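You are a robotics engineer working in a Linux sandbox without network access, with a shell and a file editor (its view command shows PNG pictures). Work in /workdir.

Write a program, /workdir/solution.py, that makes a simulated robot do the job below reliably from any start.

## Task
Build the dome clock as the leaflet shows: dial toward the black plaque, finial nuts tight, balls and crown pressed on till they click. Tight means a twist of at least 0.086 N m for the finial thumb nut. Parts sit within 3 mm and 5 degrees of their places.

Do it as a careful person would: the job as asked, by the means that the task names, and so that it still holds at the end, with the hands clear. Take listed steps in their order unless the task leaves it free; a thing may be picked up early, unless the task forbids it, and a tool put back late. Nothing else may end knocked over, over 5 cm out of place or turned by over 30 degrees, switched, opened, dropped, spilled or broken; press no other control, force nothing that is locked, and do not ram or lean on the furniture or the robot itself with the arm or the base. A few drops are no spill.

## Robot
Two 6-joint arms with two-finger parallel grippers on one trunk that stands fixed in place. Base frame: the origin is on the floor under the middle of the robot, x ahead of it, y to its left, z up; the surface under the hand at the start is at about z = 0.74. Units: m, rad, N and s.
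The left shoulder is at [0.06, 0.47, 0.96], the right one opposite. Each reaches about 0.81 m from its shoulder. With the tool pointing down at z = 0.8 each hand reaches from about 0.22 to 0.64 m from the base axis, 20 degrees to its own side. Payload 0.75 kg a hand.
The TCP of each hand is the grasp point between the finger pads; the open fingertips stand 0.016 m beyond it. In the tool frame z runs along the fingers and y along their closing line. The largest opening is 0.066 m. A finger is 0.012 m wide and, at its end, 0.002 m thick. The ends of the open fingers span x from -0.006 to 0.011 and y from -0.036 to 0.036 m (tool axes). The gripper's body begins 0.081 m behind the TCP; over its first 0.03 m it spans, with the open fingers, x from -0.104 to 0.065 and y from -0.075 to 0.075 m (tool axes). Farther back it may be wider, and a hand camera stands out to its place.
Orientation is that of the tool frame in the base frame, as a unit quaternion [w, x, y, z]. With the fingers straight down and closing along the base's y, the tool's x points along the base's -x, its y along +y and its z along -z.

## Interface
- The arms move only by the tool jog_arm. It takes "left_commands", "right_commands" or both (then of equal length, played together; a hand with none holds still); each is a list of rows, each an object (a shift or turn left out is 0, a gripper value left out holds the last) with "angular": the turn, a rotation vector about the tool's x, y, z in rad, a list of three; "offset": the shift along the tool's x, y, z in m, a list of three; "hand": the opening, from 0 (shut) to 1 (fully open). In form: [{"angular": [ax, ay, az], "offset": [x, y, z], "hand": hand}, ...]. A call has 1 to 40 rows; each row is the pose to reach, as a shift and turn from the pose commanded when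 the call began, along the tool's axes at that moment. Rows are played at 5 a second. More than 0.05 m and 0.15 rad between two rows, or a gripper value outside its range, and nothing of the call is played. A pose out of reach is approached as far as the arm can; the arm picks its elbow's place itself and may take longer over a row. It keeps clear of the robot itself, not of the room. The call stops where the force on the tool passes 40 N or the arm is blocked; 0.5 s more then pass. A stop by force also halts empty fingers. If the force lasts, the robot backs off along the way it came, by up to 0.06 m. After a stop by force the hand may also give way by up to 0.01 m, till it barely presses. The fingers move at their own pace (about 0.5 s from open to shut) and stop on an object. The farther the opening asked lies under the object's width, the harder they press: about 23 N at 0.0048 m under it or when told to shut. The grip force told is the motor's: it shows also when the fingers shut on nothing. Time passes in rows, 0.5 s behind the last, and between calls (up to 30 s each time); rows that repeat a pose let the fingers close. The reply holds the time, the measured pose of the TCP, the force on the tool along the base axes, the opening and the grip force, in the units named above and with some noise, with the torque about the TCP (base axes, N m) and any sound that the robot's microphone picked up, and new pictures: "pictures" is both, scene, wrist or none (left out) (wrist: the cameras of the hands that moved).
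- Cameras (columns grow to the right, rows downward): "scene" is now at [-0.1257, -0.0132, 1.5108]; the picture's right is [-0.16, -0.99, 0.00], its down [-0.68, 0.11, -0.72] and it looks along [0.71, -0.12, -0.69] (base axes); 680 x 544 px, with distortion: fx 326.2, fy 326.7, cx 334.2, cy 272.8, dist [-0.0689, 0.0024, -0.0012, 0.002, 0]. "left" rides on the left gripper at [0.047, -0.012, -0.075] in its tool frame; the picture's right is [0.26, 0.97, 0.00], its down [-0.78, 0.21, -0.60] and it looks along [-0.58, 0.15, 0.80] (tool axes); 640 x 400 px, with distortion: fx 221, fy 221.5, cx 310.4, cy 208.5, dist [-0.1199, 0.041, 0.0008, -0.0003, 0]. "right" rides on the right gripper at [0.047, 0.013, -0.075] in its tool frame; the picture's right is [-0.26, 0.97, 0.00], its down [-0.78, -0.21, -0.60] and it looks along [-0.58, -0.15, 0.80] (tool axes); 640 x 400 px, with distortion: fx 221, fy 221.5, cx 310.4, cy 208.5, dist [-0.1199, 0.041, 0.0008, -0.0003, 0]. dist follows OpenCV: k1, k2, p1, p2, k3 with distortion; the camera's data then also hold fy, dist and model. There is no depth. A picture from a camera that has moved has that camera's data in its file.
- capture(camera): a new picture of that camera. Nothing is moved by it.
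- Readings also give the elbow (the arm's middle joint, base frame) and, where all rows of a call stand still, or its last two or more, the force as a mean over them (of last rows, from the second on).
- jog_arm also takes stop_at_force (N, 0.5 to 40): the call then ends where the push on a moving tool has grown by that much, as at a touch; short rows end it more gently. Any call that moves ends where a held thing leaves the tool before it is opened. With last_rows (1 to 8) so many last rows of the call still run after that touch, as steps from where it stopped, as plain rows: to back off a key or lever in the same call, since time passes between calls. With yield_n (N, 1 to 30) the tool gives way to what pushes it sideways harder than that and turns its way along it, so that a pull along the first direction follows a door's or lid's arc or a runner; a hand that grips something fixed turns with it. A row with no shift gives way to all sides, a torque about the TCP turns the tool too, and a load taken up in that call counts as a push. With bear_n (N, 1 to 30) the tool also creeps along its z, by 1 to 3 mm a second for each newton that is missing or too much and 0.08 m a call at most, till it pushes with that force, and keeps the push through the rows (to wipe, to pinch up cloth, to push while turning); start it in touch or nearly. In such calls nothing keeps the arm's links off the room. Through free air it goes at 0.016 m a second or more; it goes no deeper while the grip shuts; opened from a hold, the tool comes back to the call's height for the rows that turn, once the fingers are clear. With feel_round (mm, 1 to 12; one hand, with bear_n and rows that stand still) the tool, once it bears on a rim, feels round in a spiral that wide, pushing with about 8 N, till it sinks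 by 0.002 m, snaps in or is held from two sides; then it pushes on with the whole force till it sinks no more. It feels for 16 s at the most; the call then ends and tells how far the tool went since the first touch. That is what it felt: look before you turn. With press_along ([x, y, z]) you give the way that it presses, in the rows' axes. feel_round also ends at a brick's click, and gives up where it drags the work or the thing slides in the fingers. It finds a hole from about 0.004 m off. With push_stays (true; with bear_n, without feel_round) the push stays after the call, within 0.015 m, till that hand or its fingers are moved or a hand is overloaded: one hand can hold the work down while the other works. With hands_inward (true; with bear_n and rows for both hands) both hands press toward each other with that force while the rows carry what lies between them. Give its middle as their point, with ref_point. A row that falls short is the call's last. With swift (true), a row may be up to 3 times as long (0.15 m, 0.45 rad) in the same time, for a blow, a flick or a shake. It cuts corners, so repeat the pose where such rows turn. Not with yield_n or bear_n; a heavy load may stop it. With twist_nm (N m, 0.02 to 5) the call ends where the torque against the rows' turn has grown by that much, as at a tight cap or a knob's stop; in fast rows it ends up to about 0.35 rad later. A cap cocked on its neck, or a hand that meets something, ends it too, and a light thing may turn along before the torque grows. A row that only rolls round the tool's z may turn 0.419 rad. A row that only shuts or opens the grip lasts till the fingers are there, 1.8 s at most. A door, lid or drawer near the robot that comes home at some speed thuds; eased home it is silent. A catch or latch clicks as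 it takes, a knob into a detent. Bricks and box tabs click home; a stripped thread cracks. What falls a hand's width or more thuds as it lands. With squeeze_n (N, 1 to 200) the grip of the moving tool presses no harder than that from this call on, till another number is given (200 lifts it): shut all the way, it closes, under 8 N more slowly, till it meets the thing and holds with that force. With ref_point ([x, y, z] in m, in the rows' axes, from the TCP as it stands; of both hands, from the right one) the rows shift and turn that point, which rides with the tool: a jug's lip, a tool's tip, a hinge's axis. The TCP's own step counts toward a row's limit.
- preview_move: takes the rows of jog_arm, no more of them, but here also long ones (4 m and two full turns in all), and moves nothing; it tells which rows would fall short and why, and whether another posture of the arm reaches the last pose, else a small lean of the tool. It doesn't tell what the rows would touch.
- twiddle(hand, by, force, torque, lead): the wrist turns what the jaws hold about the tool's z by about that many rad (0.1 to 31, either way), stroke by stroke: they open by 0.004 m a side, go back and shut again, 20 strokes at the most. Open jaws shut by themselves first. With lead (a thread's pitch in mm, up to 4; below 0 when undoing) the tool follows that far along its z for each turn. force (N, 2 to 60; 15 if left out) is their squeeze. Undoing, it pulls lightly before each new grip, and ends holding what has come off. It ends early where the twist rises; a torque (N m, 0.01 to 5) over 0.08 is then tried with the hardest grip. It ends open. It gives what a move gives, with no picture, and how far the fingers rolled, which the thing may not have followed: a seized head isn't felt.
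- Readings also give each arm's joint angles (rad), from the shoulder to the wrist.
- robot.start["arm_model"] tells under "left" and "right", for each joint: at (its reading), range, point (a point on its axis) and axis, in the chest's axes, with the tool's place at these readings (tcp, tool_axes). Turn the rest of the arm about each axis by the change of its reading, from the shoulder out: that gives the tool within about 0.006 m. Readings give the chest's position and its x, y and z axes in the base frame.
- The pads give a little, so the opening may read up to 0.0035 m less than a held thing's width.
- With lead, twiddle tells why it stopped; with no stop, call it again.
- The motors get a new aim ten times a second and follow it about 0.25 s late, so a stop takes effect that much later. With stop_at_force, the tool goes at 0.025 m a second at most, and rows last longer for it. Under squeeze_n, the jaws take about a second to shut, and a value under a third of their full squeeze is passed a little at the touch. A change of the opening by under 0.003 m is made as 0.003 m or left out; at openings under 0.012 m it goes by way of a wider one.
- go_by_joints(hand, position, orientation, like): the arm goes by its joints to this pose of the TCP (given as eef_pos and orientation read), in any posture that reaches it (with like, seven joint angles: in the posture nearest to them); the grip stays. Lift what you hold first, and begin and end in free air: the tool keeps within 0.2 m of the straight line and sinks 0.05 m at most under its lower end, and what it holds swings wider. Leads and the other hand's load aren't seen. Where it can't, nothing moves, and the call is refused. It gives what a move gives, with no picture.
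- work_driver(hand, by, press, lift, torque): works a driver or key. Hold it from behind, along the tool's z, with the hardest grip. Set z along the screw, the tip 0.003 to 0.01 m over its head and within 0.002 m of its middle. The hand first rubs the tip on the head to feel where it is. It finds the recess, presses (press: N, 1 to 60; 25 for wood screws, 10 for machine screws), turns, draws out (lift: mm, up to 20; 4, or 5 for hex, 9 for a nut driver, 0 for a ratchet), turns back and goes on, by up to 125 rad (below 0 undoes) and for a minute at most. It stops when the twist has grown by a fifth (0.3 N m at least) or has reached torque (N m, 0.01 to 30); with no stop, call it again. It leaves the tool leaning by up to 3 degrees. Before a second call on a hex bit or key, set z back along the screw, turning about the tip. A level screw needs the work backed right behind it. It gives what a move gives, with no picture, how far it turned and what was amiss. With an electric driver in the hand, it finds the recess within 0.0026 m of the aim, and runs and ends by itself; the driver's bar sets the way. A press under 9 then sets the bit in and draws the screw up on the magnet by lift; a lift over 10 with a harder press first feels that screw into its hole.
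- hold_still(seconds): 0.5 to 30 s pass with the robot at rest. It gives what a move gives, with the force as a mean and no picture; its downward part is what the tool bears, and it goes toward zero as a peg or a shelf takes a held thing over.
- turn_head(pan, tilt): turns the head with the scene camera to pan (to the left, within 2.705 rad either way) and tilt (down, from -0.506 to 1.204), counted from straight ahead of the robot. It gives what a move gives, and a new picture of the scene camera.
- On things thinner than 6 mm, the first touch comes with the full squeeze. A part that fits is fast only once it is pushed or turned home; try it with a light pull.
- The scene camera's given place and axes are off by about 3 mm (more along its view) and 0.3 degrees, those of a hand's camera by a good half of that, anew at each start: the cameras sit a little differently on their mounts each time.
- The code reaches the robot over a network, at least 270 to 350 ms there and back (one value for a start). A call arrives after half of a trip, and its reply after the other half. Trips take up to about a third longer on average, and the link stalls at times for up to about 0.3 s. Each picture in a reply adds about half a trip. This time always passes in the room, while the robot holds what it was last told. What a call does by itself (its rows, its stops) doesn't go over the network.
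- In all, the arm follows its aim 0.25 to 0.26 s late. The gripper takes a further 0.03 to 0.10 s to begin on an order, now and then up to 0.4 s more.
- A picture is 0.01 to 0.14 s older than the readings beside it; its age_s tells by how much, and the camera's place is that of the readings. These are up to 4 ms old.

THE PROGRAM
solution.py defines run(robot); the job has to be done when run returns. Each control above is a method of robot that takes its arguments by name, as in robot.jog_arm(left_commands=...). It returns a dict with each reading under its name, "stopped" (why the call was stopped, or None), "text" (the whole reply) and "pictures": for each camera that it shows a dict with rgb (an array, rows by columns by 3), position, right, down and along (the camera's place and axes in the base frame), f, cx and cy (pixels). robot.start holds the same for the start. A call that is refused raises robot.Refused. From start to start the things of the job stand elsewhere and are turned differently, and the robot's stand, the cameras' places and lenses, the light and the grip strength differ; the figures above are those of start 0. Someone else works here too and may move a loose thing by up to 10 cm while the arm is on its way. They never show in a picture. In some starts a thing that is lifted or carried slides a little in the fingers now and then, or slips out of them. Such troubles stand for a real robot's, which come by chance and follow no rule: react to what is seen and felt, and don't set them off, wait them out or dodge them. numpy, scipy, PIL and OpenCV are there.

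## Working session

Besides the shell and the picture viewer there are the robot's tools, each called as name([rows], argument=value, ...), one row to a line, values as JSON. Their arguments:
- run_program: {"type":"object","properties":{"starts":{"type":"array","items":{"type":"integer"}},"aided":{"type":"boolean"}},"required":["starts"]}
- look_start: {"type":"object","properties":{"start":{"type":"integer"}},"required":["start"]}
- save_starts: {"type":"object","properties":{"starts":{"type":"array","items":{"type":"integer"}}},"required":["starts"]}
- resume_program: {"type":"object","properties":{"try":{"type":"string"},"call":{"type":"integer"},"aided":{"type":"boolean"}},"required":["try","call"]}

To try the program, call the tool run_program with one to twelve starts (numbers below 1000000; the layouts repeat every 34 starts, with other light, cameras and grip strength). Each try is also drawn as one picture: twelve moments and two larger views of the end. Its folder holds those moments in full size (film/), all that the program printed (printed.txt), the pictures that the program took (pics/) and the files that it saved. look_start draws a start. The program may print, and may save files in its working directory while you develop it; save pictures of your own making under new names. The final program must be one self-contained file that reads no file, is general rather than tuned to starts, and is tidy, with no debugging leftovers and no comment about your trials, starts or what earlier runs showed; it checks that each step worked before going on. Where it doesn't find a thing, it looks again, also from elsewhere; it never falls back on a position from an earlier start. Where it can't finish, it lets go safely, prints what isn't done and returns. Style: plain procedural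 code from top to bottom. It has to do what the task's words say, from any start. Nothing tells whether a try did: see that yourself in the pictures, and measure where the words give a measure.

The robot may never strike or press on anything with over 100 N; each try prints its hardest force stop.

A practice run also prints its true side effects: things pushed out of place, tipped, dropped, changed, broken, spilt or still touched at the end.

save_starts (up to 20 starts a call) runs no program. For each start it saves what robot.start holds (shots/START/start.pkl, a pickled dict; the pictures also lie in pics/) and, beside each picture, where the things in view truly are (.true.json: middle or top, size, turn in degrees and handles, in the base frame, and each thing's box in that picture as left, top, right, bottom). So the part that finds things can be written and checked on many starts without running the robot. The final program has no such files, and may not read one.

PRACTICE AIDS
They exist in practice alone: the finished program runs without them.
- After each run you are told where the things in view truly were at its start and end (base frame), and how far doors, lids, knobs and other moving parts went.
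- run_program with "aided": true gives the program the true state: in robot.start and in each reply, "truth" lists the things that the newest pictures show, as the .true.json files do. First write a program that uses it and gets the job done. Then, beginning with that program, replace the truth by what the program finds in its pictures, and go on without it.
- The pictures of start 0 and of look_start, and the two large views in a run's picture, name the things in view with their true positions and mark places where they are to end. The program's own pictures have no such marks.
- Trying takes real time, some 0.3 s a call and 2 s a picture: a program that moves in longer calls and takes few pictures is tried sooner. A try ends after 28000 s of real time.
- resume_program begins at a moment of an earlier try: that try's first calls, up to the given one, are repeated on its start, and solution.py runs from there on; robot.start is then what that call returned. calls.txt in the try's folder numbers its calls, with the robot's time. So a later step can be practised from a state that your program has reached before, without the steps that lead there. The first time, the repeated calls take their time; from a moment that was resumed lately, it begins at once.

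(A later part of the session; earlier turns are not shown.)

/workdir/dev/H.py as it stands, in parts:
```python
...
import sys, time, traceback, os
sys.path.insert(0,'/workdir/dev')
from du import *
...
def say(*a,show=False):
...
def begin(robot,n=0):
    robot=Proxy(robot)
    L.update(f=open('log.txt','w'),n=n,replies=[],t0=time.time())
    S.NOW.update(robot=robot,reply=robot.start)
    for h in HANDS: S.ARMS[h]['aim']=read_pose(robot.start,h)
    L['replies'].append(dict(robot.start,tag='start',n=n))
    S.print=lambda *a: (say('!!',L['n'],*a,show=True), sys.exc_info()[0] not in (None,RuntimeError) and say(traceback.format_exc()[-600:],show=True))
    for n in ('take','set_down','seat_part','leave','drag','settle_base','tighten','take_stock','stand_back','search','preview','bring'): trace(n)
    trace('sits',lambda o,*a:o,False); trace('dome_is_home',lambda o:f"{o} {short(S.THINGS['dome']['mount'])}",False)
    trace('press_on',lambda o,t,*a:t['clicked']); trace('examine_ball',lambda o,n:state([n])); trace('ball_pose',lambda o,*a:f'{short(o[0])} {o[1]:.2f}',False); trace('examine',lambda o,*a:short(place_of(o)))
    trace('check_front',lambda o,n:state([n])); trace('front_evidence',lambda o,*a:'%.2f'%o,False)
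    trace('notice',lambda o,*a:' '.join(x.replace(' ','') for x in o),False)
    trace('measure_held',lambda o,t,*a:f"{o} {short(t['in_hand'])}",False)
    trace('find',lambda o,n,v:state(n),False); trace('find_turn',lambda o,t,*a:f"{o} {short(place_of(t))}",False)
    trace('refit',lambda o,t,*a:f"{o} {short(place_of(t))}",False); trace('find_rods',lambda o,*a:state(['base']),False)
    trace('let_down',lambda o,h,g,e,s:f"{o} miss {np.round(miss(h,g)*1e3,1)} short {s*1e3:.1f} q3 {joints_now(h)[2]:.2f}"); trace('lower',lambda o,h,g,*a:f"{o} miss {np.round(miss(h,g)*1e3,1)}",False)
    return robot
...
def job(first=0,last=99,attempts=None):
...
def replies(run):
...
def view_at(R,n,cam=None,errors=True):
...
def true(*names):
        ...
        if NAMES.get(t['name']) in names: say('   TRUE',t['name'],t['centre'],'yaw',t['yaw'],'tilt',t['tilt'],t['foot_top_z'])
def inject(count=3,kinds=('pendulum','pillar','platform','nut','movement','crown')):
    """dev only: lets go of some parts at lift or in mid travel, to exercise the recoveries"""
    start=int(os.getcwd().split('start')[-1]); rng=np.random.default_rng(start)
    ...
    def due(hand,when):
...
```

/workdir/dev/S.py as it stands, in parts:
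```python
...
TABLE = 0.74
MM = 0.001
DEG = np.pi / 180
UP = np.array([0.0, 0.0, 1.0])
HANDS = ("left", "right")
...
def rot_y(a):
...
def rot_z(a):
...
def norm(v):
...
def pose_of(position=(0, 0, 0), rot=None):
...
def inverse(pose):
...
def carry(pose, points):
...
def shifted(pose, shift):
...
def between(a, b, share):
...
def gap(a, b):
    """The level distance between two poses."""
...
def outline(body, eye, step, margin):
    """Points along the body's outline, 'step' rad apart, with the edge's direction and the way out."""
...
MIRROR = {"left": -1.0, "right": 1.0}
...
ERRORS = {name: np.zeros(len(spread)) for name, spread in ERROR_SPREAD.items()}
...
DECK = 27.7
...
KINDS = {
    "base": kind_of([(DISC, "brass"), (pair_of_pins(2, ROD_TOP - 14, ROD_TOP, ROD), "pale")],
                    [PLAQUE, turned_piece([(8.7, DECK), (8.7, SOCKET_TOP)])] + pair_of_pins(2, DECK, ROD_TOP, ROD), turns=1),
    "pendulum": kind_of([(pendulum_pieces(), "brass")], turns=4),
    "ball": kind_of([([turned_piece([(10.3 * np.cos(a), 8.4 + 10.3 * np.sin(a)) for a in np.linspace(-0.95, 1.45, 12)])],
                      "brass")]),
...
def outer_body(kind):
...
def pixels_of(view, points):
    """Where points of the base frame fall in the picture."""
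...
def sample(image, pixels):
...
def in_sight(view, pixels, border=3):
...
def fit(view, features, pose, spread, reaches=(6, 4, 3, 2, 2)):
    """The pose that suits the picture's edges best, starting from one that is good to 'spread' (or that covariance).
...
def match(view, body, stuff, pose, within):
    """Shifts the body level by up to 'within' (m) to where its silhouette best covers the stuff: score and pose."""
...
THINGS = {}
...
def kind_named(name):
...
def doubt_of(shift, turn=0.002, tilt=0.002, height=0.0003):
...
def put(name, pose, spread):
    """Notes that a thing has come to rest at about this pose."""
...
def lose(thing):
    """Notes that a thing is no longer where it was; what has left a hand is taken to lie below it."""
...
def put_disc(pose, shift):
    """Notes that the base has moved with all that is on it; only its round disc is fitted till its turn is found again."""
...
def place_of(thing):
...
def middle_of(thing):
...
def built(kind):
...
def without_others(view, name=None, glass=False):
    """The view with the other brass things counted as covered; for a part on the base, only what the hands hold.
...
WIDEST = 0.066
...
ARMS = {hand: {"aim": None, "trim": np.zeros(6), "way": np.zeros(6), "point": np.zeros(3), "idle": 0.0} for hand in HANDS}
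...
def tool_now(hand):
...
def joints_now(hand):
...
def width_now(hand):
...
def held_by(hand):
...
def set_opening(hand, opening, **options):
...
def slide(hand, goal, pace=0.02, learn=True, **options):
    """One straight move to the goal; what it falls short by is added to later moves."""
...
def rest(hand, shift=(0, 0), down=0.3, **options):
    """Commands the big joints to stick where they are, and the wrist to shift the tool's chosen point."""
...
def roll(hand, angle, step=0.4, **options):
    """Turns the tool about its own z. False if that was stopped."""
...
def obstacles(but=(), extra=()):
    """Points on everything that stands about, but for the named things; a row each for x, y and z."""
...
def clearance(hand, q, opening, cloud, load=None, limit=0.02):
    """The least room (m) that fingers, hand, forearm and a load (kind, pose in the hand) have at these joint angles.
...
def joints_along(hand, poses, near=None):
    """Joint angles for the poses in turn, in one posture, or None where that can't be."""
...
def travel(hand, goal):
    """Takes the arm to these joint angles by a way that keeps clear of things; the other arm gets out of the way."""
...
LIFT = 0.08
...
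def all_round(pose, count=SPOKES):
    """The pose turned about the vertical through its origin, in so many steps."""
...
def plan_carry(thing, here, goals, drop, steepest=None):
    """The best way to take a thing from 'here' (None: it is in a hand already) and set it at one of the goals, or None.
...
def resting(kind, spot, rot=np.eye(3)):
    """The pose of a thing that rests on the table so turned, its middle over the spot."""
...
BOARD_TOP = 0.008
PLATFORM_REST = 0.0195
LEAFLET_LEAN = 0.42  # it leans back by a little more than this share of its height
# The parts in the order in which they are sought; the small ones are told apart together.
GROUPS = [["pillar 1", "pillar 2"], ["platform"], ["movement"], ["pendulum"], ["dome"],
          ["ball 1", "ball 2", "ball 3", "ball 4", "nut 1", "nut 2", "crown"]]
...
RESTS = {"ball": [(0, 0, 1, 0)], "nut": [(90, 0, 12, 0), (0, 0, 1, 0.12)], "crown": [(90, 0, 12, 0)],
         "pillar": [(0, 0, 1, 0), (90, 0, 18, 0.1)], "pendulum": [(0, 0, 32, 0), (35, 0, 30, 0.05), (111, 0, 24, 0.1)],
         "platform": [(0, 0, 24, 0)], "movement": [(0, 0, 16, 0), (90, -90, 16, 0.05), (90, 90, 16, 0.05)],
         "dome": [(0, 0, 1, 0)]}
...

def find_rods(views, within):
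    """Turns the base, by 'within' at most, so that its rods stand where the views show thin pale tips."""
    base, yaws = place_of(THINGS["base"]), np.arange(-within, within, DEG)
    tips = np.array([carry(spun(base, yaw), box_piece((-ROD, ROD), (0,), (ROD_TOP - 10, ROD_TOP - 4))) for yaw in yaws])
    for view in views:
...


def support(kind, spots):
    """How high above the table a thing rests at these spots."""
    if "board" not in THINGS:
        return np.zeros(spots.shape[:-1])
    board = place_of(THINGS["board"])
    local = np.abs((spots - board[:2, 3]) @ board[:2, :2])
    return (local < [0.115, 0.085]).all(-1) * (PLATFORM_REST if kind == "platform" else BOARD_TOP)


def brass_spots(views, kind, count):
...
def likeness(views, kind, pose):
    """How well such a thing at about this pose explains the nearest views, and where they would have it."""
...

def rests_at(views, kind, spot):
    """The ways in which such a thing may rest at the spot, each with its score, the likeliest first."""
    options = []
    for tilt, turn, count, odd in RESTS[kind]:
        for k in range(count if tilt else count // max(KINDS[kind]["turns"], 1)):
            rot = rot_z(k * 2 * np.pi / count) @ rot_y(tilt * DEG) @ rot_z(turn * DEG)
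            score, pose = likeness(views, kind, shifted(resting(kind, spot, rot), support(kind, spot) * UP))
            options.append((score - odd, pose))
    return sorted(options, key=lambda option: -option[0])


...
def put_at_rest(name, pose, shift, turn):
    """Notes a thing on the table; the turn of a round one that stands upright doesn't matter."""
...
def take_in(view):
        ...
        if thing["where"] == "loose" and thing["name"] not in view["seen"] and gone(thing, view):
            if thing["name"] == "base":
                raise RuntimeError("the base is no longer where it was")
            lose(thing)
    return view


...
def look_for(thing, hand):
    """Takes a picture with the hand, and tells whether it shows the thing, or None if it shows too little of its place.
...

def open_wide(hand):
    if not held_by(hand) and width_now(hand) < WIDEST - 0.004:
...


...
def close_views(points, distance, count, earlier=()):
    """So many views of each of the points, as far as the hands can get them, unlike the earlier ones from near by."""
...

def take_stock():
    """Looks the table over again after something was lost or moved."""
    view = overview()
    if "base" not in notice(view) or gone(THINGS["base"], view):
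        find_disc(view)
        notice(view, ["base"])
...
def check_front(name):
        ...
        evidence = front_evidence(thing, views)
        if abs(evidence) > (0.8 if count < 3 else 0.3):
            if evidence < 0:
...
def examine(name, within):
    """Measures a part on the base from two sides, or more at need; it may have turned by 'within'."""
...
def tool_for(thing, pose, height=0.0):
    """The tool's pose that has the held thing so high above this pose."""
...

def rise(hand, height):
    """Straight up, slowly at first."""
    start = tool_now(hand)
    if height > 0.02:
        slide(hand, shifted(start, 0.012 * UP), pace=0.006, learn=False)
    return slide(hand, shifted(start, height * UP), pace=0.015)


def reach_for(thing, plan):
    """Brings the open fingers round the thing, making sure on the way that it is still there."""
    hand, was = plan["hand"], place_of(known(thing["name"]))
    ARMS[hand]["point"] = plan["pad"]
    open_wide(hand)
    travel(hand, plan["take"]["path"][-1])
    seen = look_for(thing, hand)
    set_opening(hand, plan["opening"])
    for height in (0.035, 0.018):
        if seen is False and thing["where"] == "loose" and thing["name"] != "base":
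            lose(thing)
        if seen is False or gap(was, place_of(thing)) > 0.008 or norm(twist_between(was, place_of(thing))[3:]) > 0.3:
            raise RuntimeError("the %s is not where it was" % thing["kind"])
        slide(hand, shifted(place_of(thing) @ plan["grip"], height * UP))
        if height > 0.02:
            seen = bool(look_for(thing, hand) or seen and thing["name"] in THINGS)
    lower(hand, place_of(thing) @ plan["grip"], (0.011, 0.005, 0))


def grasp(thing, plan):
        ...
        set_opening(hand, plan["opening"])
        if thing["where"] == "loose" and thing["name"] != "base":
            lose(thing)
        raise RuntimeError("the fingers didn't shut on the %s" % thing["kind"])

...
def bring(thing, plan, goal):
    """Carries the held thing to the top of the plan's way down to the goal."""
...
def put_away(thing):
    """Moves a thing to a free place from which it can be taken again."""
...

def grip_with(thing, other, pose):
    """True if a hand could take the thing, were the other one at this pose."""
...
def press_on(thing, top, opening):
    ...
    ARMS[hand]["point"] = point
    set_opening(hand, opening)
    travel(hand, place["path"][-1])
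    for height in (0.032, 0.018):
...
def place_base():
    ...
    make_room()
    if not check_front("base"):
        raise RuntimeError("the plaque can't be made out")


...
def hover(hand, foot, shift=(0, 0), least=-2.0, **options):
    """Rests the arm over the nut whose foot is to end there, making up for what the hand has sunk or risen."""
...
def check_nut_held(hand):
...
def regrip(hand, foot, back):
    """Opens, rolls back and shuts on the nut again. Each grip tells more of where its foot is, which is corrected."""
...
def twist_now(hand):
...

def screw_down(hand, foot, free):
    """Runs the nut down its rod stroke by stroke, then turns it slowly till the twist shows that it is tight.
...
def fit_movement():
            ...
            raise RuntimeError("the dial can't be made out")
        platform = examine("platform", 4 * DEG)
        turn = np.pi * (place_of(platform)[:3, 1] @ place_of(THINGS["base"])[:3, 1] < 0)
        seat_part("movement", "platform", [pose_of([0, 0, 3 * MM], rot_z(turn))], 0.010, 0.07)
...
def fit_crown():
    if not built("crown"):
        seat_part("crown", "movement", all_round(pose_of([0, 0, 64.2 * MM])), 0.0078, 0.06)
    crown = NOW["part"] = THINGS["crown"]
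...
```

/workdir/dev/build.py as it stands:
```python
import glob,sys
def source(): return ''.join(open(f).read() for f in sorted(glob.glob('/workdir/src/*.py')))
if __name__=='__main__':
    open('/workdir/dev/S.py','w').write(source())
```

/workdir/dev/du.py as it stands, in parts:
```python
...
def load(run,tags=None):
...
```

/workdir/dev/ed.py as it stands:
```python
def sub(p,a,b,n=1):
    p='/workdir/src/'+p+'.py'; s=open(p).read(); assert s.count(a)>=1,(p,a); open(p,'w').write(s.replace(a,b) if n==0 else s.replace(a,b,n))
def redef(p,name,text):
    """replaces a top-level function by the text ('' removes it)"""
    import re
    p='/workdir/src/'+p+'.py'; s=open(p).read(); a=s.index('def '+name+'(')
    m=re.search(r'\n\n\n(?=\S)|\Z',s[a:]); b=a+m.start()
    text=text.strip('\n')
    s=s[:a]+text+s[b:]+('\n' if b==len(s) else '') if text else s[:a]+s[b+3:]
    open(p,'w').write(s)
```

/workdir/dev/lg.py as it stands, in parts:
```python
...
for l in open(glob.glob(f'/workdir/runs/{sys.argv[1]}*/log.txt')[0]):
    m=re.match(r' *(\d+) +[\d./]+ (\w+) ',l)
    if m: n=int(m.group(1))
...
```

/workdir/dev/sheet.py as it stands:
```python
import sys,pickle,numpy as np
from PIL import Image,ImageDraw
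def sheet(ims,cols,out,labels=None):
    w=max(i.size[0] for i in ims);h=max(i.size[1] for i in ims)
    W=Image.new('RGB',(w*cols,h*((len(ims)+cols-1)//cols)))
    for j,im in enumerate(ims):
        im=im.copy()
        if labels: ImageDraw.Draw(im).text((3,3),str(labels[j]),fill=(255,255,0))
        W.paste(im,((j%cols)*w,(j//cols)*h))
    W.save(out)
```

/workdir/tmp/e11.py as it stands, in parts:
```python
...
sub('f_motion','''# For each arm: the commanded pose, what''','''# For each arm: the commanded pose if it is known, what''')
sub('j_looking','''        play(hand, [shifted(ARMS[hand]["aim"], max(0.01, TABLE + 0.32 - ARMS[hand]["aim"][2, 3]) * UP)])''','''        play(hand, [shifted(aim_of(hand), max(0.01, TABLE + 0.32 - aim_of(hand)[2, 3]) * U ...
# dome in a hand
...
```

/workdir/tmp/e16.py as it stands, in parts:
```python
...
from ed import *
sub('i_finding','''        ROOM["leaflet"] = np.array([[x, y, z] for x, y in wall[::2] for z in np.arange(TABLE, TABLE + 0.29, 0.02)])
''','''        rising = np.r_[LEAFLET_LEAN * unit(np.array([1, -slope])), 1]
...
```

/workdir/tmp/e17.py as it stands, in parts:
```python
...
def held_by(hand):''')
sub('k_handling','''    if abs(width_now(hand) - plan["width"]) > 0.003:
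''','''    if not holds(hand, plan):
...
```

```bash
cd /workdir; python dev/lg.py 041_start383 995 1012 | cut -c1-170; echo ...; python dev/lg.py 041_start384 1296 1306 | cut -c1-260; python dev/lg.py 041_start384 1338 1346 | cut -c1-260;  python dev/lg.py 041_start384 1346 1420 s | grep -E "take |set_down|!!" | cut -c1-200
```

```text
 995 j4 L [416. 21.9 866.6] F[2.1, -0.9, 4.9] w14.4 {'twist_nm': 0.2}
 996 j4 L [415.6 21.5 866.1] F[2.8, -3.6, 7.5] w14.4 {'twist_nm': 0.2}
 997 j2 L [415.6 21. 865.8] F[-4.4, 5.6, 0.1] w26.5
 998 j2 L [416.7 19.7 866.5] F[-1.7, 2.2, 0.5] w26.5
 999 j2 L [416.6 19.9 866.5] F[-3.4, 6.3, -0.5] w26.5
1000 j2 L [416.6 19.9 866.6] F[-3.5, 6.0, -0.4] w26.5
1001 j2 L [417.5 19.1 866.4] F[2.9, -2.9, 0.6] w26.5
1002 j2 L [416.8 19.8 865.3] F[-3.5, 5.3, -0.4] w26.5
1003 j2 L [416.4 19.8 867.2] F[-6.3, 7.4, -0.1] w14.4
1004 j2 L [416.6 19.6 867.2] F[-7.3, 8.5, 1.1] w14.4
1005 j1 L [416.6 18.8 867.2] F[2.9, -2.0, 8.3] w14.4
1006 j1 L [416.2 18.5 867.1] F[-2.0, 2.6, 1.9] w14.8
1007 j1 L [416. 18.3 867.1] F[-7.1, 7.1, 0.3] w14.8
1008 j2 L [416.3 17.7 865. ] F[-4.4, 5.3, -0.6] w25.7
1009 j4 L [416.9 16.2 879.2] F[-5.4, 6.5, -0.3] w25.7
!! 1009 At the nuts: a straight move leaves the reach of the left arm.
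> stand_back
1010 go_by_0 L [416.8 16.2 882.5] F[-4.5, 6.6, -0.7] w25.7
1011 j2 L [416.9 16.2 882.7] F[-4.9, 6.7, -0.6] w25.7
1012 j2 L [416.9 16.5 882.3] F[-5.5, 6.9, 0.0] w34.7
> take_stock
...
1296 go_by_0 R [ 282.4 -150.9 971.4] F[1.3, 0.6, -0.9] w65.8
1297 go_by_0 R [333.3 -13.1 974. ] F[2.3, 3.4, -0.6] w65.8
1298 j1 R [333.2 -13. 974. ] F[2.8, 4.5, -1.1] w65.8 pic < notice board base movement block crown
> take crown <r c1.8 lean50 lean40>
1299 go_by_0 R [ 413. -102.5 983.6] F[2.5, 2.6, -2.0] w65.8
1300 go_by_0 R [ 269.6 -158. 840. ] F[0.5, 0.5, 2.3] w65.8
1301 j1 R [ 269. -158.3 839.4] F[0.0, 0.5, 1.3] w65.8 pic < notice base movement block crown
1302 j2 R [ 267.8 -159.6 839. ] F[-0.2, 0.1, 0.3] w28.7
1303 j4 R [ 269.5 -158.5 794.2] F[-0.9, -1.5, 2.8] w28.7
1304 j1 R [ 269.6 -158.4 794.2] F[-0.4, -2.2, 1.7] w28.7 pic < notice base movement block crown < refit True [ 268.1 -132.7 748.4]y82.8t90.0
1305 j2 R [ 268.2 -158.6 789.2] F[-1.2, -0.4, 2.2] w28.7 ["right hand out of reach, approached as far as the arm can: row 1 (row 1: the arm would meet the robot's body; short by 0.012 m and 0.0 rad)"]
!! 1305 At the crown: the robot's body is in the way of the right arm.
> stand_back
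REFUSED go_by_joints it found no way there; nothing moved
1306 j2 R [ 269.1 -157.4 789.5] F[-0.9, -0.6, -1.5] w28.7
1338 go_by_0 R [ 443.6 -136.5 961.1] F[2.4, 3.3, -1.3] w65.8
1339 go_by_0 R [ 270.3 -163. 834.8] F[-0.2, -0.5, 0.5] w65.8
1340 j1 R [ 269.5 -164.1 833.8] F[-0.1, -0.2, 1.7] w65.8 pic < notice base block crown < refit True [ 268.1 -132.5 748.3]y84.6t90.0
1341 j2 R [ 269.1 -164.5 833.5] F[-0.2, 1.0, 0.2] w28.7
1342 j4 R [ 269. -163. 788.9] F[-1.8, -0.8, 2.1] w28.7
1343 j1 R [ 269.1 -162.8 788.9] F[-1.9, -1.5, 2.8] w28.7 pic < notice base block crown
1344 j2 R [ 269.2 -162.6 772. ] F[-0.9, -1.5, 2.3] w28.7
1345 j3 R [ 268.4 -162.4 768.4] F[-0.6, -1.9, 1.8] w28.7 ["right hand out of reach, approached as far as the arm can: row 2 (row 2: the arm would meet the robot's body; short by 0.003 m and 0.0 rad)"]
!! 1345 At the crown: the robot's body is in the way of the right arm.
> stand_back
REFUSED go_by_joints it found no way there; nothing moved
1346 j2 R [ 269.6 -160.6 769.2] F[-0.3, -1.8, -0.7] w28.7
1374 > take crown <r c0.1 lean0 lean0>
1388 > set_down crown <r c0.1 lean0 lean0>
1403 > take crown <r c1.9 lean40 lean50>
```

```bash
cd /workdir; python dev/lg.py 041_start378 827 862 s | cut -c1-200 | tail -22; python dev/v.py 041_start378 848,852,857,860 90 platform 320;  python - <<'EOF'
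import sys; sys.path.insert(0,'/workdir/dev')
from H import *
R=replies('041_start378')
print([(n,[t for t in R[n]['truth'] if 'platform' in t['name']]) for n in (857,858,859,860) if R[n].get('truth')][-1])
EOF
```

```text
 827 j2 L [503.8 185.3 856.4] F[1.5, -0.8, -1.6] w35.2 ['heard: thud']
827 !! 827 At the platform: the platform slipped from the fingers.
827 > stand_back
830 > take_stock
832 > settle_base 1.0472
842 < find_rods base:l [304.2 -22.5 740. ]y130.7t0.1
842 > search [1]
842 < find platform:l [491.9 186.7 759.5]y110.1t0.0
845 < find platform:l [492.2 186.5 759.5]y110.1t0.0
845 > settle_base 0.2618
854 < find_rods base:l [304. -22.6 740. ]y132.1t0.1
854 > seat_part platform base [2] 0.0150 0.0700
857 > take platform <l c4.4 lean15 lean15>
859 < refit False [498.2 192.4 759.5]y112.0t0.0
860 !! 860 At the platform: the platform is not where it was.
860 > stand_back
(860, [{'name': 'clock platform', 'centre': [0.499, 0.191, 0.754], 'size': [0.116, 0.028, 0.013], 'yaw': -70.0, 'tilt': 0, 'foot_top_z': [0.748, 0.761]}])Traceback (most recent call last):
  File "/workdir/dev/v.py", line 10, in <module>
    c=carry(v['tool'],[.003,0,float(what[3:] or 12)/1000]) if what.startswith('tcp') else carry(v['things'][what][2],KINDS[v['things'][what][0]]['solid']['middle'])
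                                                                                                ~~~~~~~~~~~^^^^^^
KeyError: 'platform'
```

```bash
cd /workdir; cat > tmp/e18.py <<'EOF'
import sys; sys.path.insert(0,'/workdir/dev')
from ed import *
# finger sweep
redef('j_looking','open_wide','''def rise(hand, height):
    """Straight up, slowly at first."""
    start = tool_now(hand)
    if height > 0.02:
        slide(hand, shifted(start, 0.012 * UP), pace=0.006, learn=False)
    return slide(hand, shifted(start, height * UP), pace=0.015)


def change_opening(hand, opening):
    """Opens or shuts the empty fingers, higher up if they would meet something on their way."""
    cloud = obstacles()
    for _ in range(3):
        if min(clearance(hand, joints_now(hand), width, cloud) for width in np.linspace(width_now(hand), opening, 6)) > 0.006:
            break
        if not joints_along(hand, [shifted(tool_now(hand), 0.02 * UP)], joints_now(hand)):
            break
        rise(hand, 0.02)
    set_opening(hand, opening)
    if width_now(hand) > opening + 0.003:
        raise RuntimeError("something is caught between the fingers")


def open_wide(hand):
    if not held_by(hand) and width_now(hand) < WIDEST - 0.004:
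        change_opening(hand, WIDEST)
''')
sub('k_handling','''def rise(hand, height):
    """Straight up, slowly at first."""
    start = tool_now(hand)
    if height > 0.02:
        slide(hand, shifted(start, 0.012 * UP), pace=0.006, learn=False)
    return slide(hand, shifted(start, height * UP), pace=0.015)


''','')
sub('k_handling','''    seen = look_for(thing, hand)
    set_opening(hand, plan["opening"])
    for height''','''    seen = look_for(thing, hand)
    change_opening(hand, plan["opening"])
    for height''')
sub('k_handling','''    set_opening(hand, opening)
    travel(hand, place["path"][-1])''','''    change_opening(hand, opening)
    travel(hand, place["path"][-1])''')
# base turn
sub('k_handling','''        if thing["where"] == "loose" and thing["name"] != "base":
            lose(thing)
        raise RuntimeError("the fingers didn't shut''','''        if thing["name"] == "base":
            put_disc(place_of(thing), 0.01)
        elif thing["where"] == "loose":
            lose(thing)
        raise RuntimeError("the fingers didn't shut''')
sub('j_looking','''        find_rods(views, within)


def check_front''','''        find_rods(views, within if built("pillar") else np.pi / 2)


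def check_front''')
sub('l_steps','''        platform = examine("platform", 4 * DEG)
''','''        check_front("base")
        platform = examine("platform", 4 * DEG)
''')
sub('l_steps','''all_round(pose_of([0, 0, 64.2 * MM])), 0.0078, 0.06)''','''all_round(pose_of([0, 0, 64.2 * MM])), 0.0078, 0.06, short=0.0025)''')
# platform rest
redef('i_finding','support','''def support(kind, spots):
    """How high above the table a thing rests at these spots: on the board, or the platform on the board's rack."""
    if "board" not in THINGS:
        return np.zeros(spots.shape[:-1])
    board = place_of(THINGS["board"])
    local = np.abs((spots - board[:2, 3]) @ board[:2, :2])
    racked = (np.abs(local - RACK) < 0.025).all(-1) & (kind == "platform")
    return np.where(racked, PLATFORM_REST, (local < [0.115, 0.085]).all(-1) * BOARD_TOP)
''')
sub('i_finding','PLATFORM_REST = 0.0195\n','PLATFORM_REST, RACK = 0.0195, (0.05, 0.058)  # its height on the rack, and how far that is from the board\'s middle\n')
# nuts
redef('l_steps','screw_down','''def run_free(hand, free):
    """One long stroke on a nut; the twists that are read while it runs free are gathered. False once it turns stiffly."""
    left = 2.6 - MIRROR[hand] * joints_now(hand)[5]
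    count = max(int(left / 1.2), 1)
    for _ in range(count):
        start = tool_now(hand)
        stiff = not roll(hand, left / count, twist_nm=0.2) or twist_now(hand) > np.median(free) + 0.075
        check_nut_held(hand)
        if stiff or gap(start, tool_now(hand)) > 0.0028:
            return False
        free.append(twist_now(hand))
    return True


def turn_tight(hand, free):
    """Turns a nut on by small steps. True once the twist shows that it is tight."""
    twists = [0.0, 0.0]
    for _ in range(14):
        roll(hand, 0.08)
        check_nut_held(hand)
        twists.append(twist_now(hand) - np.median(free))
        if np.median(twists[-3:]) > 0.115:
            return True
    return False


def screw_down(hand, foot, free):
    """Runs the nut down its rod stroke by stroke, then turns it tight; one that was run down before is tried for that first."""
    ARMS[hand]["point"] = np.array([0.001, 0, 0.01])
    rest(hand, down=1.0)
    stiff = len(free) > 12
    for _ in range(22):
        if stiff or not run_free(hand, free):
            regrip(hand, foot, min(0.0, 0.5 - MIRROR[hand] * joints_now(hand)[5]))
            if turn_tight(hand, free):
                hover(hand, foot, opening=0.026)
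                return
        stiff = False
        regrip(hand, foot, -2.6 - MIRROR[hand] * joints_now(hand)[5])
    raise RuntimeError("a nut doesn't get tight")
''')
EOF
python tmp/e18.py; cd dev; python -c "import du,H"; cd ..; cat > tmp/st2.py <<'EOF'
# displacement per free-running nut stroke; racked platform position
import sys; sys.path.insert(0,'/workdir/dev')
from H import *
import re
out=[]
for f in sorted(glob.glob('/workdir/runs/04[1]*/log.txt')+glob.glob('/workdir/runs/039*/log.txt')):
    last=None; d=[]
    for l in open(f):
        m=re.match(r' *\d+ +[\d./]+ \w+ [LR] \[ *(\S+) +(\S+) +(\S+) *\]',l)
        if m:
            p=np.array([float(x) for x in m.groups()[:2]])
            if 'twist_nm' in l: d.append(norm(p-last))
            last=p
    if d: d=np.array(d); print(f.split('/')[3],len(d),'p50 %.1f p90 %.1f  >2.8: %d'%(np.median(d),np.percentile(d,90),(d>2.8).sum()))
EOF
python tmp/st2.py; cd dev; python - <<'EOF'
from du import *
import json,glob
for i in range(0,34,3):
    T=json.load(open(glob.glob(f'/workdir/shots/{i}/pics/*scene*.true.json')[0])); T=T if isinstance(T,list) else T.get('things',T)
    b=[t for t in T if 'board' in t['name']]; p=[t for t in T if 'platform' in t['name']]
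    if b and p: print(i,np.round((np.array(p[0]['centre'])-b[0]['centre'])@rot_z(b[0]['yaw']*DEG)*1e3)[:2],end='; ')
EOF
```

```text
039_start340 61 p50 0.5 p90 1.1  >2.8: 0
039_start341 59 p50 1.0 p90 1.9  >2.8: 0
039_start342 60 p50 0.9 p90 1.4  >2.8: 1
039_start343 59 p50 0.7 p90 1.3  >2.8: 0
039_start347 59 p50 0.6 p90 1.5  >2.8: 0
039_start348 62 p50 0.6 p90 2.2  >2.8: 5
039_start362 62 p50 0.5 p90 1.6  >2.8: 3
039_start366 61 p50 0.6 p90 1.3  >2.8: 3
039_start373 61 p50 0.7 p90 1.7  >2.8: 1
041_start376 59 p50 0.7 p90 1.2  >2.8: 0
041_start377 59 p50 0.8 p90 1.5  >2.8: 0
041_start379 64 p50 0.7 p90 1.8  >2.8: 2
041_start382 70 p50 0.8 p90 2.7  >2.8: 7
041_start383 60 p50 0.6 p90 1.4  >2.8: 0
041_start384 60 p50 0.6 p90 1.3  >2.8: 0
041_start385 59 p50 0.5 p90 1.2  >2.8: 1
041_start386 60 p50 0.5 p90 1.2  >2.8: 0
0 [-50.  58.]; 3 [-50.  58.]; 6 [-50.  58.]; 9 [-49.  58.]; 12 [-50.  58.]; 15 [-50.  58.]; 18 [-51.  57.]; 21 [-50.  58.]; 24 [-50.  58.]; 27 [-50.  58.]; 30 [-50.  58.]; 33 [-50.  59.]; 
```

```bash
cd /workdir; python - <<'EOF'
import sys; sys.path.insert(0,'/workdir/dev')
from ed import *
sub('j_looking','''        if abs(evidence) > (0.8 if count < 3 else 0.3):''','''        if abs(evidence) > (0.8 if count < 3 else 0.3) and (evidence > 0 or count):''')
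EOF
python dev/lg.py 041_start381 476 520 s | cut -c1-160 | head -20; python dev/v.py 041_start381 481,484,487,490 85 base 320
```

```text
 476 j1 L [382.6 135.2 844.3] F[-2.0, 0.3, 1.1] w65.9 pic ['stops so far: 1, the hardest at 40 N']
476 < sits False
476 !! 476 At the balls: a ball has come off its pin.
476 > stand_back
 477 go_by_0 L [382.3 135.8 843.7] F[-0.9, -0.1, 0.1] w65.9 ['stops so far: 1, the hardest at 40 N']
 478 j2 L [382.4 135.8 843.8] F[-1.2, -0.2, -0.7] w65.9 ['stops so far: 1, the hardest at 40 N']
478 > take_stock
 479 go_by_0 L [ 212.1 460.2 1116. ] F[0.1, -0.3, 2.5] w65.9 ['stops so far: 1, the hardest at 40 N']
 480 turn_h0 {'pan': 0.0, 'tilt': 0.85} ['stops so far: 1, the hardest at 40 N']
480 > settle_base 1.0472
 481 go_by_0 L [379.9 91. 911.6] F[-3.2, 3.0, 0.6] w65.9 ['stops so far: 1, the hardest at 40 N']
 482 j1 L [380.9 90.3 911.6] F[-3.3, 3.8, -0.4] w65.9 pic ['stops so far: 1, the hardest at 40 N']
 483 go_by_0 L [321.8 11.7 909.9] F[-1.5, 8.1, 0.7] w65.9 ['stops so far: 1, the hardest at 40 N']
 484 go_by_0 L [322.9 12. 876.1] F[-0.4, 0.0, 1.0] w65.9 ['stops so far: 1, the hardest at 40 N']
 485 j1 L [323. 11.9 875.7] F[0.2, -0.6, 1.4] w65.9 pic ['stops so far: 1, the hardest at 40 N']
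 486 go_by_0 L [ 212.2 460.2 1116.3] F[0.8, -1.4, 2.0] w65.9 ['stops so far: 1, the hardest at 40 N']
 487 go_by_0 R [439.2 -8.8 875.7] F[-5.6, -3.8, 0.9] w65.9 ['stops so far: 1, the hardest at 40 N']
 488 j1 R [439.5 -8.5 875.4] F[-5.3, -3.7, 1.1] w65.9 pic ['stops so far: 1, the hardest at 40 N']
 489 go_by_0 R [384.4 23.8 928.2] F[4.1, 3.8, -1.7] w65.9 ['stops so far: 1, the hardest at 40 N']
 490 go_by_0 R [357.5 38.8 927.2] F[2.1, 4.7, -1.5] w65.9 ['stops so far: 1, the hardest at 40 N']
```

View /workdir/tmp/v.png

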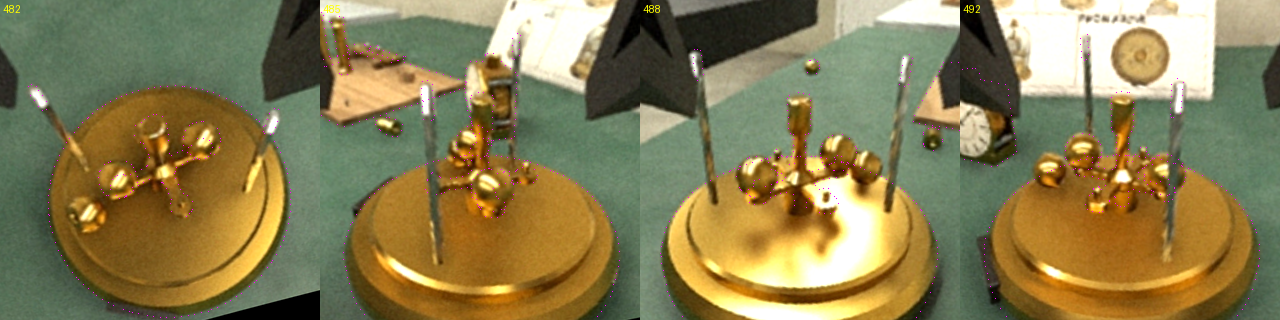

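```bash
cd /workdir; cat > tmp/e19.py <<'EOF'
import sys; sys.path.insert(0,'/workdir/dev')
from ed import *
sub('i_finding','''def rests_at(views, kind, spot):
    """The ways in which such a thing may rest at the spot, each with its score, the likeliest first."""
    options = []
    for tilt, turn, count, odd in RESTS[kind]:
        for k in range(count if tilt else count // max(KINDS[kind]["turns"], 1)):
            rot = rot_z(k * 2 * np.pi / count) @ rot_y(tilt * DEG) @ rot_z(turn * DEG)
            score, pose = likeness(views, kind, shifted(resting(kind, spot, rot), support(kind, spot) * UP))
            options.append((score - odd, pose))
    return sorted(options, key=lambda option: -option[0])
''','''def ways_to_rest(kind):
    """The turns with which such a thing may rest, and how unlikely each is."""
    return [(rot_z(k * 2 * np.pi / count) @ rot_y(tilt * DEG) @ rot_z(turn * DEG), odd) for tilt, turn, count, odd in RESTS[kind]
            for k in range(count if tilt else count // max(KINDS[kind]["turns"], 1))]


def rests_at(views, kind, spot):
    """The ways in which such a thing may rest at the spot, each with its score, the likeliest first."""
    options = []
    for rot, odd in ways_to_rest(kind):
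        score, pose = likeness(views, kind, shifted(resting(kind, spot, rot), support(kind, spot) * UP))
        options.append((score - odd, pose))
    return sorted(options, key=lambda option: -option[0])


def outline_contrast(view, body, pose, shifts):
    """For each shift of the body: how much of its outline lies on a change of colour, and how much is in sight."""
    eye = carry(inverse(pose), view["pose"][:3, 3])
    points, _, out = outline(body, eye, 0.002 / norm(eye), 0.0005 / norm(eye))
    inner, outer = [pixels_of(view, shifts[:, None] + carry(pose, points + side * MM * out)) for side in (-1.3, 1.3)]
    change, sight = np.linalg.norm(sample(view["rgb"], inner) - sample(view["rgb"], outer), axis=2), in_sight(view, outer)
    return np.array([(np.minimum(change / 30, 1) * sight).mean(1), sight.mean(1)])


def seek_on_deck(views, kind):
    """How well the views bear out that such a thing has fallen onto the base's deck, and its pose there."""
    body, best = outer_body(kind), (0.0, None)
    shifts = MM * np.array([(x, y, DECK) for x, y in product(range(-58, 59, 2), repeat=2) if 18 < np.hypot(x, y) < 58])
    for rot, _ in ways_to_rest(kind):
        pose = resting(kind, place_of(THINGS["base"])[:2, 3], rot)
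        contrast, sight = sum(outline_contrast(view, body, pose, shifts) for view in views)
        pose = shifted(pose, shifts[np.argmax(contrast / (sight + 0.5))])
        for view in views * 2:
            found = fit(view, [(body, "any")], pose, doubt_of(0.001, 0.1), (3, 2))
            pose = between(pose, found["pose"], 0.6)
        fits = [fit(view, [(body, "any")], pose, doubt_of(0.0005, 0.02), (2, 2)) for view in views]
        best = max(best, (sum(found["share"] for found in fits if found["count"] > 12) / len(views), pose), key=lambda option: option[0])
    return best
''')
EOF
python tmp/e19.py; cat > tmp/p9.py <<'EOF'
import sys; sys.path.insert(0,'/workdir/dev')
from H import *
import re
def trial(run,kinds,most=3):
    R=replies(run); lines=open(glob.glob(f'/workdir/runs/{run}*/log.txt')[0]).read().split('\n'); n=0; starts=[]
    for l in lines:
        m=re.match(r' *(\d+) +[\d./]+ ',l)
        if m: n=int(m.group(1))
        if l.startswith('> settle_base'): starts.append(n)
    for a in starts[-most:] if most>0 else starts[1::3]:
        ns=[m for m in sorted(R) if m>a and R[m].get('pictures') and 'scene' not in R[m]['pictures']][:8]
        if len(ns)<8: continue
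        last=R[ns[-1]]; THINGS.clear()
        for k,(kind,w,p) in last['things'].items():
            if w not in HANDS: put(k,p,doubt_of(.001))
        for c,e in last['errors'].items(): S.ERRORS[c]=e.copy()
        views=[without_others(view_at(R,m,errors=False),'base') for m in ns[:4]]
        b=place_of(THINGS['base'])[:3,3]; tr=[(t['name'][-5:],t['centre']) for t in R[ns[0]]['truth'] if norm(np.array(t['centre'][:2])-b[:2])<.06 and t['centre'][2]<.785]
        t0=time.time(); print(run,a,last['tag'][:14],*[f"{k} {s:.2f} {np.round(carry(p,outer_body(k)['middle'])[:2]*1e3)}" for k in kinds for s,p in [S.seek_on_deck(views,k)]],tr,'%.0fs'%(time.time()-t0),flush=True)
trial('041_start381',['ball','nut','crown'],5)
for r in ('041_start376','041_start383','039_start340'): trial(r,['ball','nut','crown'],0)
EOF
timeout 550 python tmp/p9.py
```

```text
041_start381 430 the balls ball 0.90 [419. 112.] nut 0.72 [417. 106.] crown 0.76 [417. 107.] [(' ball', [0.416, 0.109, 0.778])] 2s
041_start381 480 the balls ball 0.86 [420. 113.] nut 0.76 [421. 107.] crown 0.72 [421. 117.] [(' ball', [0.416, 0.109, 0.778])] 2s
041_start381 661 the balls ball 0.63 [419. 114.] nut 0.54 [425. 116.] crown 0.56 [419. 110.] [(' ball', [0.416, 0.109, 0.778])] 2s
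041_start381 754 the balls ball 0.64 [420. 113.] nut 0.55 [422. 107.] crown 0.56 [420. 110.] [(' ball', [0.416, 0.109, 0.778])] 2s
041_start381 857 the balls ball 0.63 [419. 113.] nut 0.53 [420. 110.] crown 0.56 [417. 115.] [(' ball', [0.416, 0.109, 0.778])] 2s
041_start376 628 turning the pe ball 0.42 [422.  27.] nut 0.48 [401.  44.] crown 0.57 [386.  47.] [] 2s
041_start376 782 the platform ball 0.17 [401.  -1.] nut 0.29 [375. -55.] crown 0.38 [342. -43.] [] 2s
041_start376 1280 the crown ball 0.22 [404.  53.] nut 0.33 [381.  54.] crown 0.39 [403.  54.] [] 2s
041_start383 132 placing the ba ball 0.51 [318.  36.] nut 0.49 [320.  44.] crown 0.49 [328.   2.] [] 2s
041_start383 579 turning the pe ball 0.39 [398.  -5.] nut 0.66 [385.  11.] crown 0.56 [398.  -6.] [] 2s
041_start383 743 the platform ball 0.33 [298.  19.] nut 0.52 [398.  -9.] crown 0.42 [404.  17.] [] 2s
041_start383 1165 the movement ball 0.33 [326. -11.] nut 0.38 [350. -27.] crown 0.31 [338.  78.] [] 2s
039_start340 254 placing the ba ball 0.51 [337.  33.] nut 0.53 [336.  29.] crown 0.52 [427. -33.] [] 2s
039_start340 677 turning the pe ball 0.43 [390.  55.] nut 0.57 [395.  59.] crown 0.57 [393.  57.] [] 2s
039_start340 1201 the pillars ball 0.55 [386. -37.] nut 0.56 [390. -44.] crown 0.60 [389. -43.] [] 2s
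039_start340 1516 the nuts ball 0.38 [375. -58.] nut 0.28 [377. -53.] crown 0.33 [382. -55.] [] 2s
```

```bash
cd /workdir; cat > tmp/e20.py <<'EOF'
import sys; sys.path.insert(0,'/workdir/dev')
from ed import *
sub('i_finding','''    body, best = outer_body(kind), (0.0, None)
    shifts =''','''    body, views, options = outer_body(kind), [without_others(view, "base") for view in views], []
    shifts =''')
sub('i_finding','''        best = max(best, (sum(found["share"] for found in fits if found["count"] > 12) / len(views), pose), key=lambda option: option[0])
    return best
''','''        shares = [found["share"] for found in fits if found["count"] > 12]
        options.append((sum(shares) / max(len(shares), 3), pose))
    return max(options, key=lambda option: option[0])
''')
sub('k_handling','''def grip_with(thing, other, pose):''','''def clear_deck(name):
    """Seeks a small part that is nowhere on the table on the base's deck, and takes it off."""
    kind, point, score, pose = kind_named(name), middle_of(THINGS["base"]), 0.0, None
    for distance in (0.12, 0.06):
        views = close_views([point], distance, 4)
        if len(views) < 3:
            return
        score, pose = seek_on_deck(views, kind)
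        point = carry(pose, outer_body(kind)["middle"])
    if score > 0.65:
        thing = put_at_rest(name, pose, 0.001, 0.05)
        thing.update(where="watched", features=[(outer_body(kind), "any")])
        try:
            put_away(thing)
        finally:
            if thing["where"] in ("watched", "built"):
                lose(thing)


def grip_with(thing, other, pose):''')
sub('m_run','''                take_stock()
''','''                take_stock()
                for name in GROUPS[-1]:
                    if name not in THINGS and not any(map(held_by, HANDS)):
                        clear_deck(name)
''')
EOF
python tmp/e20.py; cat >> dev/H.py <<'EOF'
def inject_deck(kinds):
    """dev only: drops parts on the base's deck"""
    start=int(os.getcwd().split('start')[-1]); rng=np.random.default_rng(start); todo=dict(kinds); bring=S.bring
    say('INJECT DECK',kinds,show=True)
    def b(thing,plan,goal):
        k=thing['kind']
        if k in todo and goal[2,3]>TABLE+.03 and len(S.built(k))>=todo[k]:
            del todo[k]; base=place_of(THINGS['base'])
            goals=[g for a in (65,90,115,245,270,295) for g in S.all_round(base@pose_of([.047*np.cos(a*DEG),.047*np.sin(a*DEG),.031]))]
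            p=S.plan_carry(thing,None,goals,LIFT)
            if p:
                bring(thing,p,p['goal'])
                for h in (.04,.015,.004): S.slide(p['hand'],S.tool_for(thing,p['goal'],h))
                say('DROP'); S.set_opening(p['hand'],width_now(p['hand'])+.008)
        return bring(thing,plan,goal)
    S.bring=b
EOF
sed -i "s/'search','preview','bring'): trace(n)/'search','preview','bring','clear_deck'): trace(n)\n    trace('seek_on_deck',lambda o,*a:f'{o[0]:.2f} {short(o[1])}',False)/" dev/H.py
cat > solution.py <<'EOF'
import sys; sys.path.insert(0,'/workdir/dev')
from H import *
@guarded
def run(robot):
    start=int(os.getcwd().split('start')[-1])
    if start in (388,389,390): inject_deck({388:{'ball':2},389:{'nut':0},390:{'ball':0,'crown':0}}[start])
    job(attempts=6)
EOF
cd dev; python -c "import du,H"; timeout 500 python dry.py 14 20 2>&1 | tail -5
```

```text
14 ok sim 1714 cpu [7, 0, 7, 0, 1, 1, 7, 1, 3, 0, 0] downs 5 drags 1 maxc 3.7 [0.31 0.  ] -98
20 ok sim 1692 cpu [12, 0, 7, 0, 1, 1, 22, 1, 2, 0, 0] downs 5 drags 1 maxc 3.5 [0.3  0.01] 77
```

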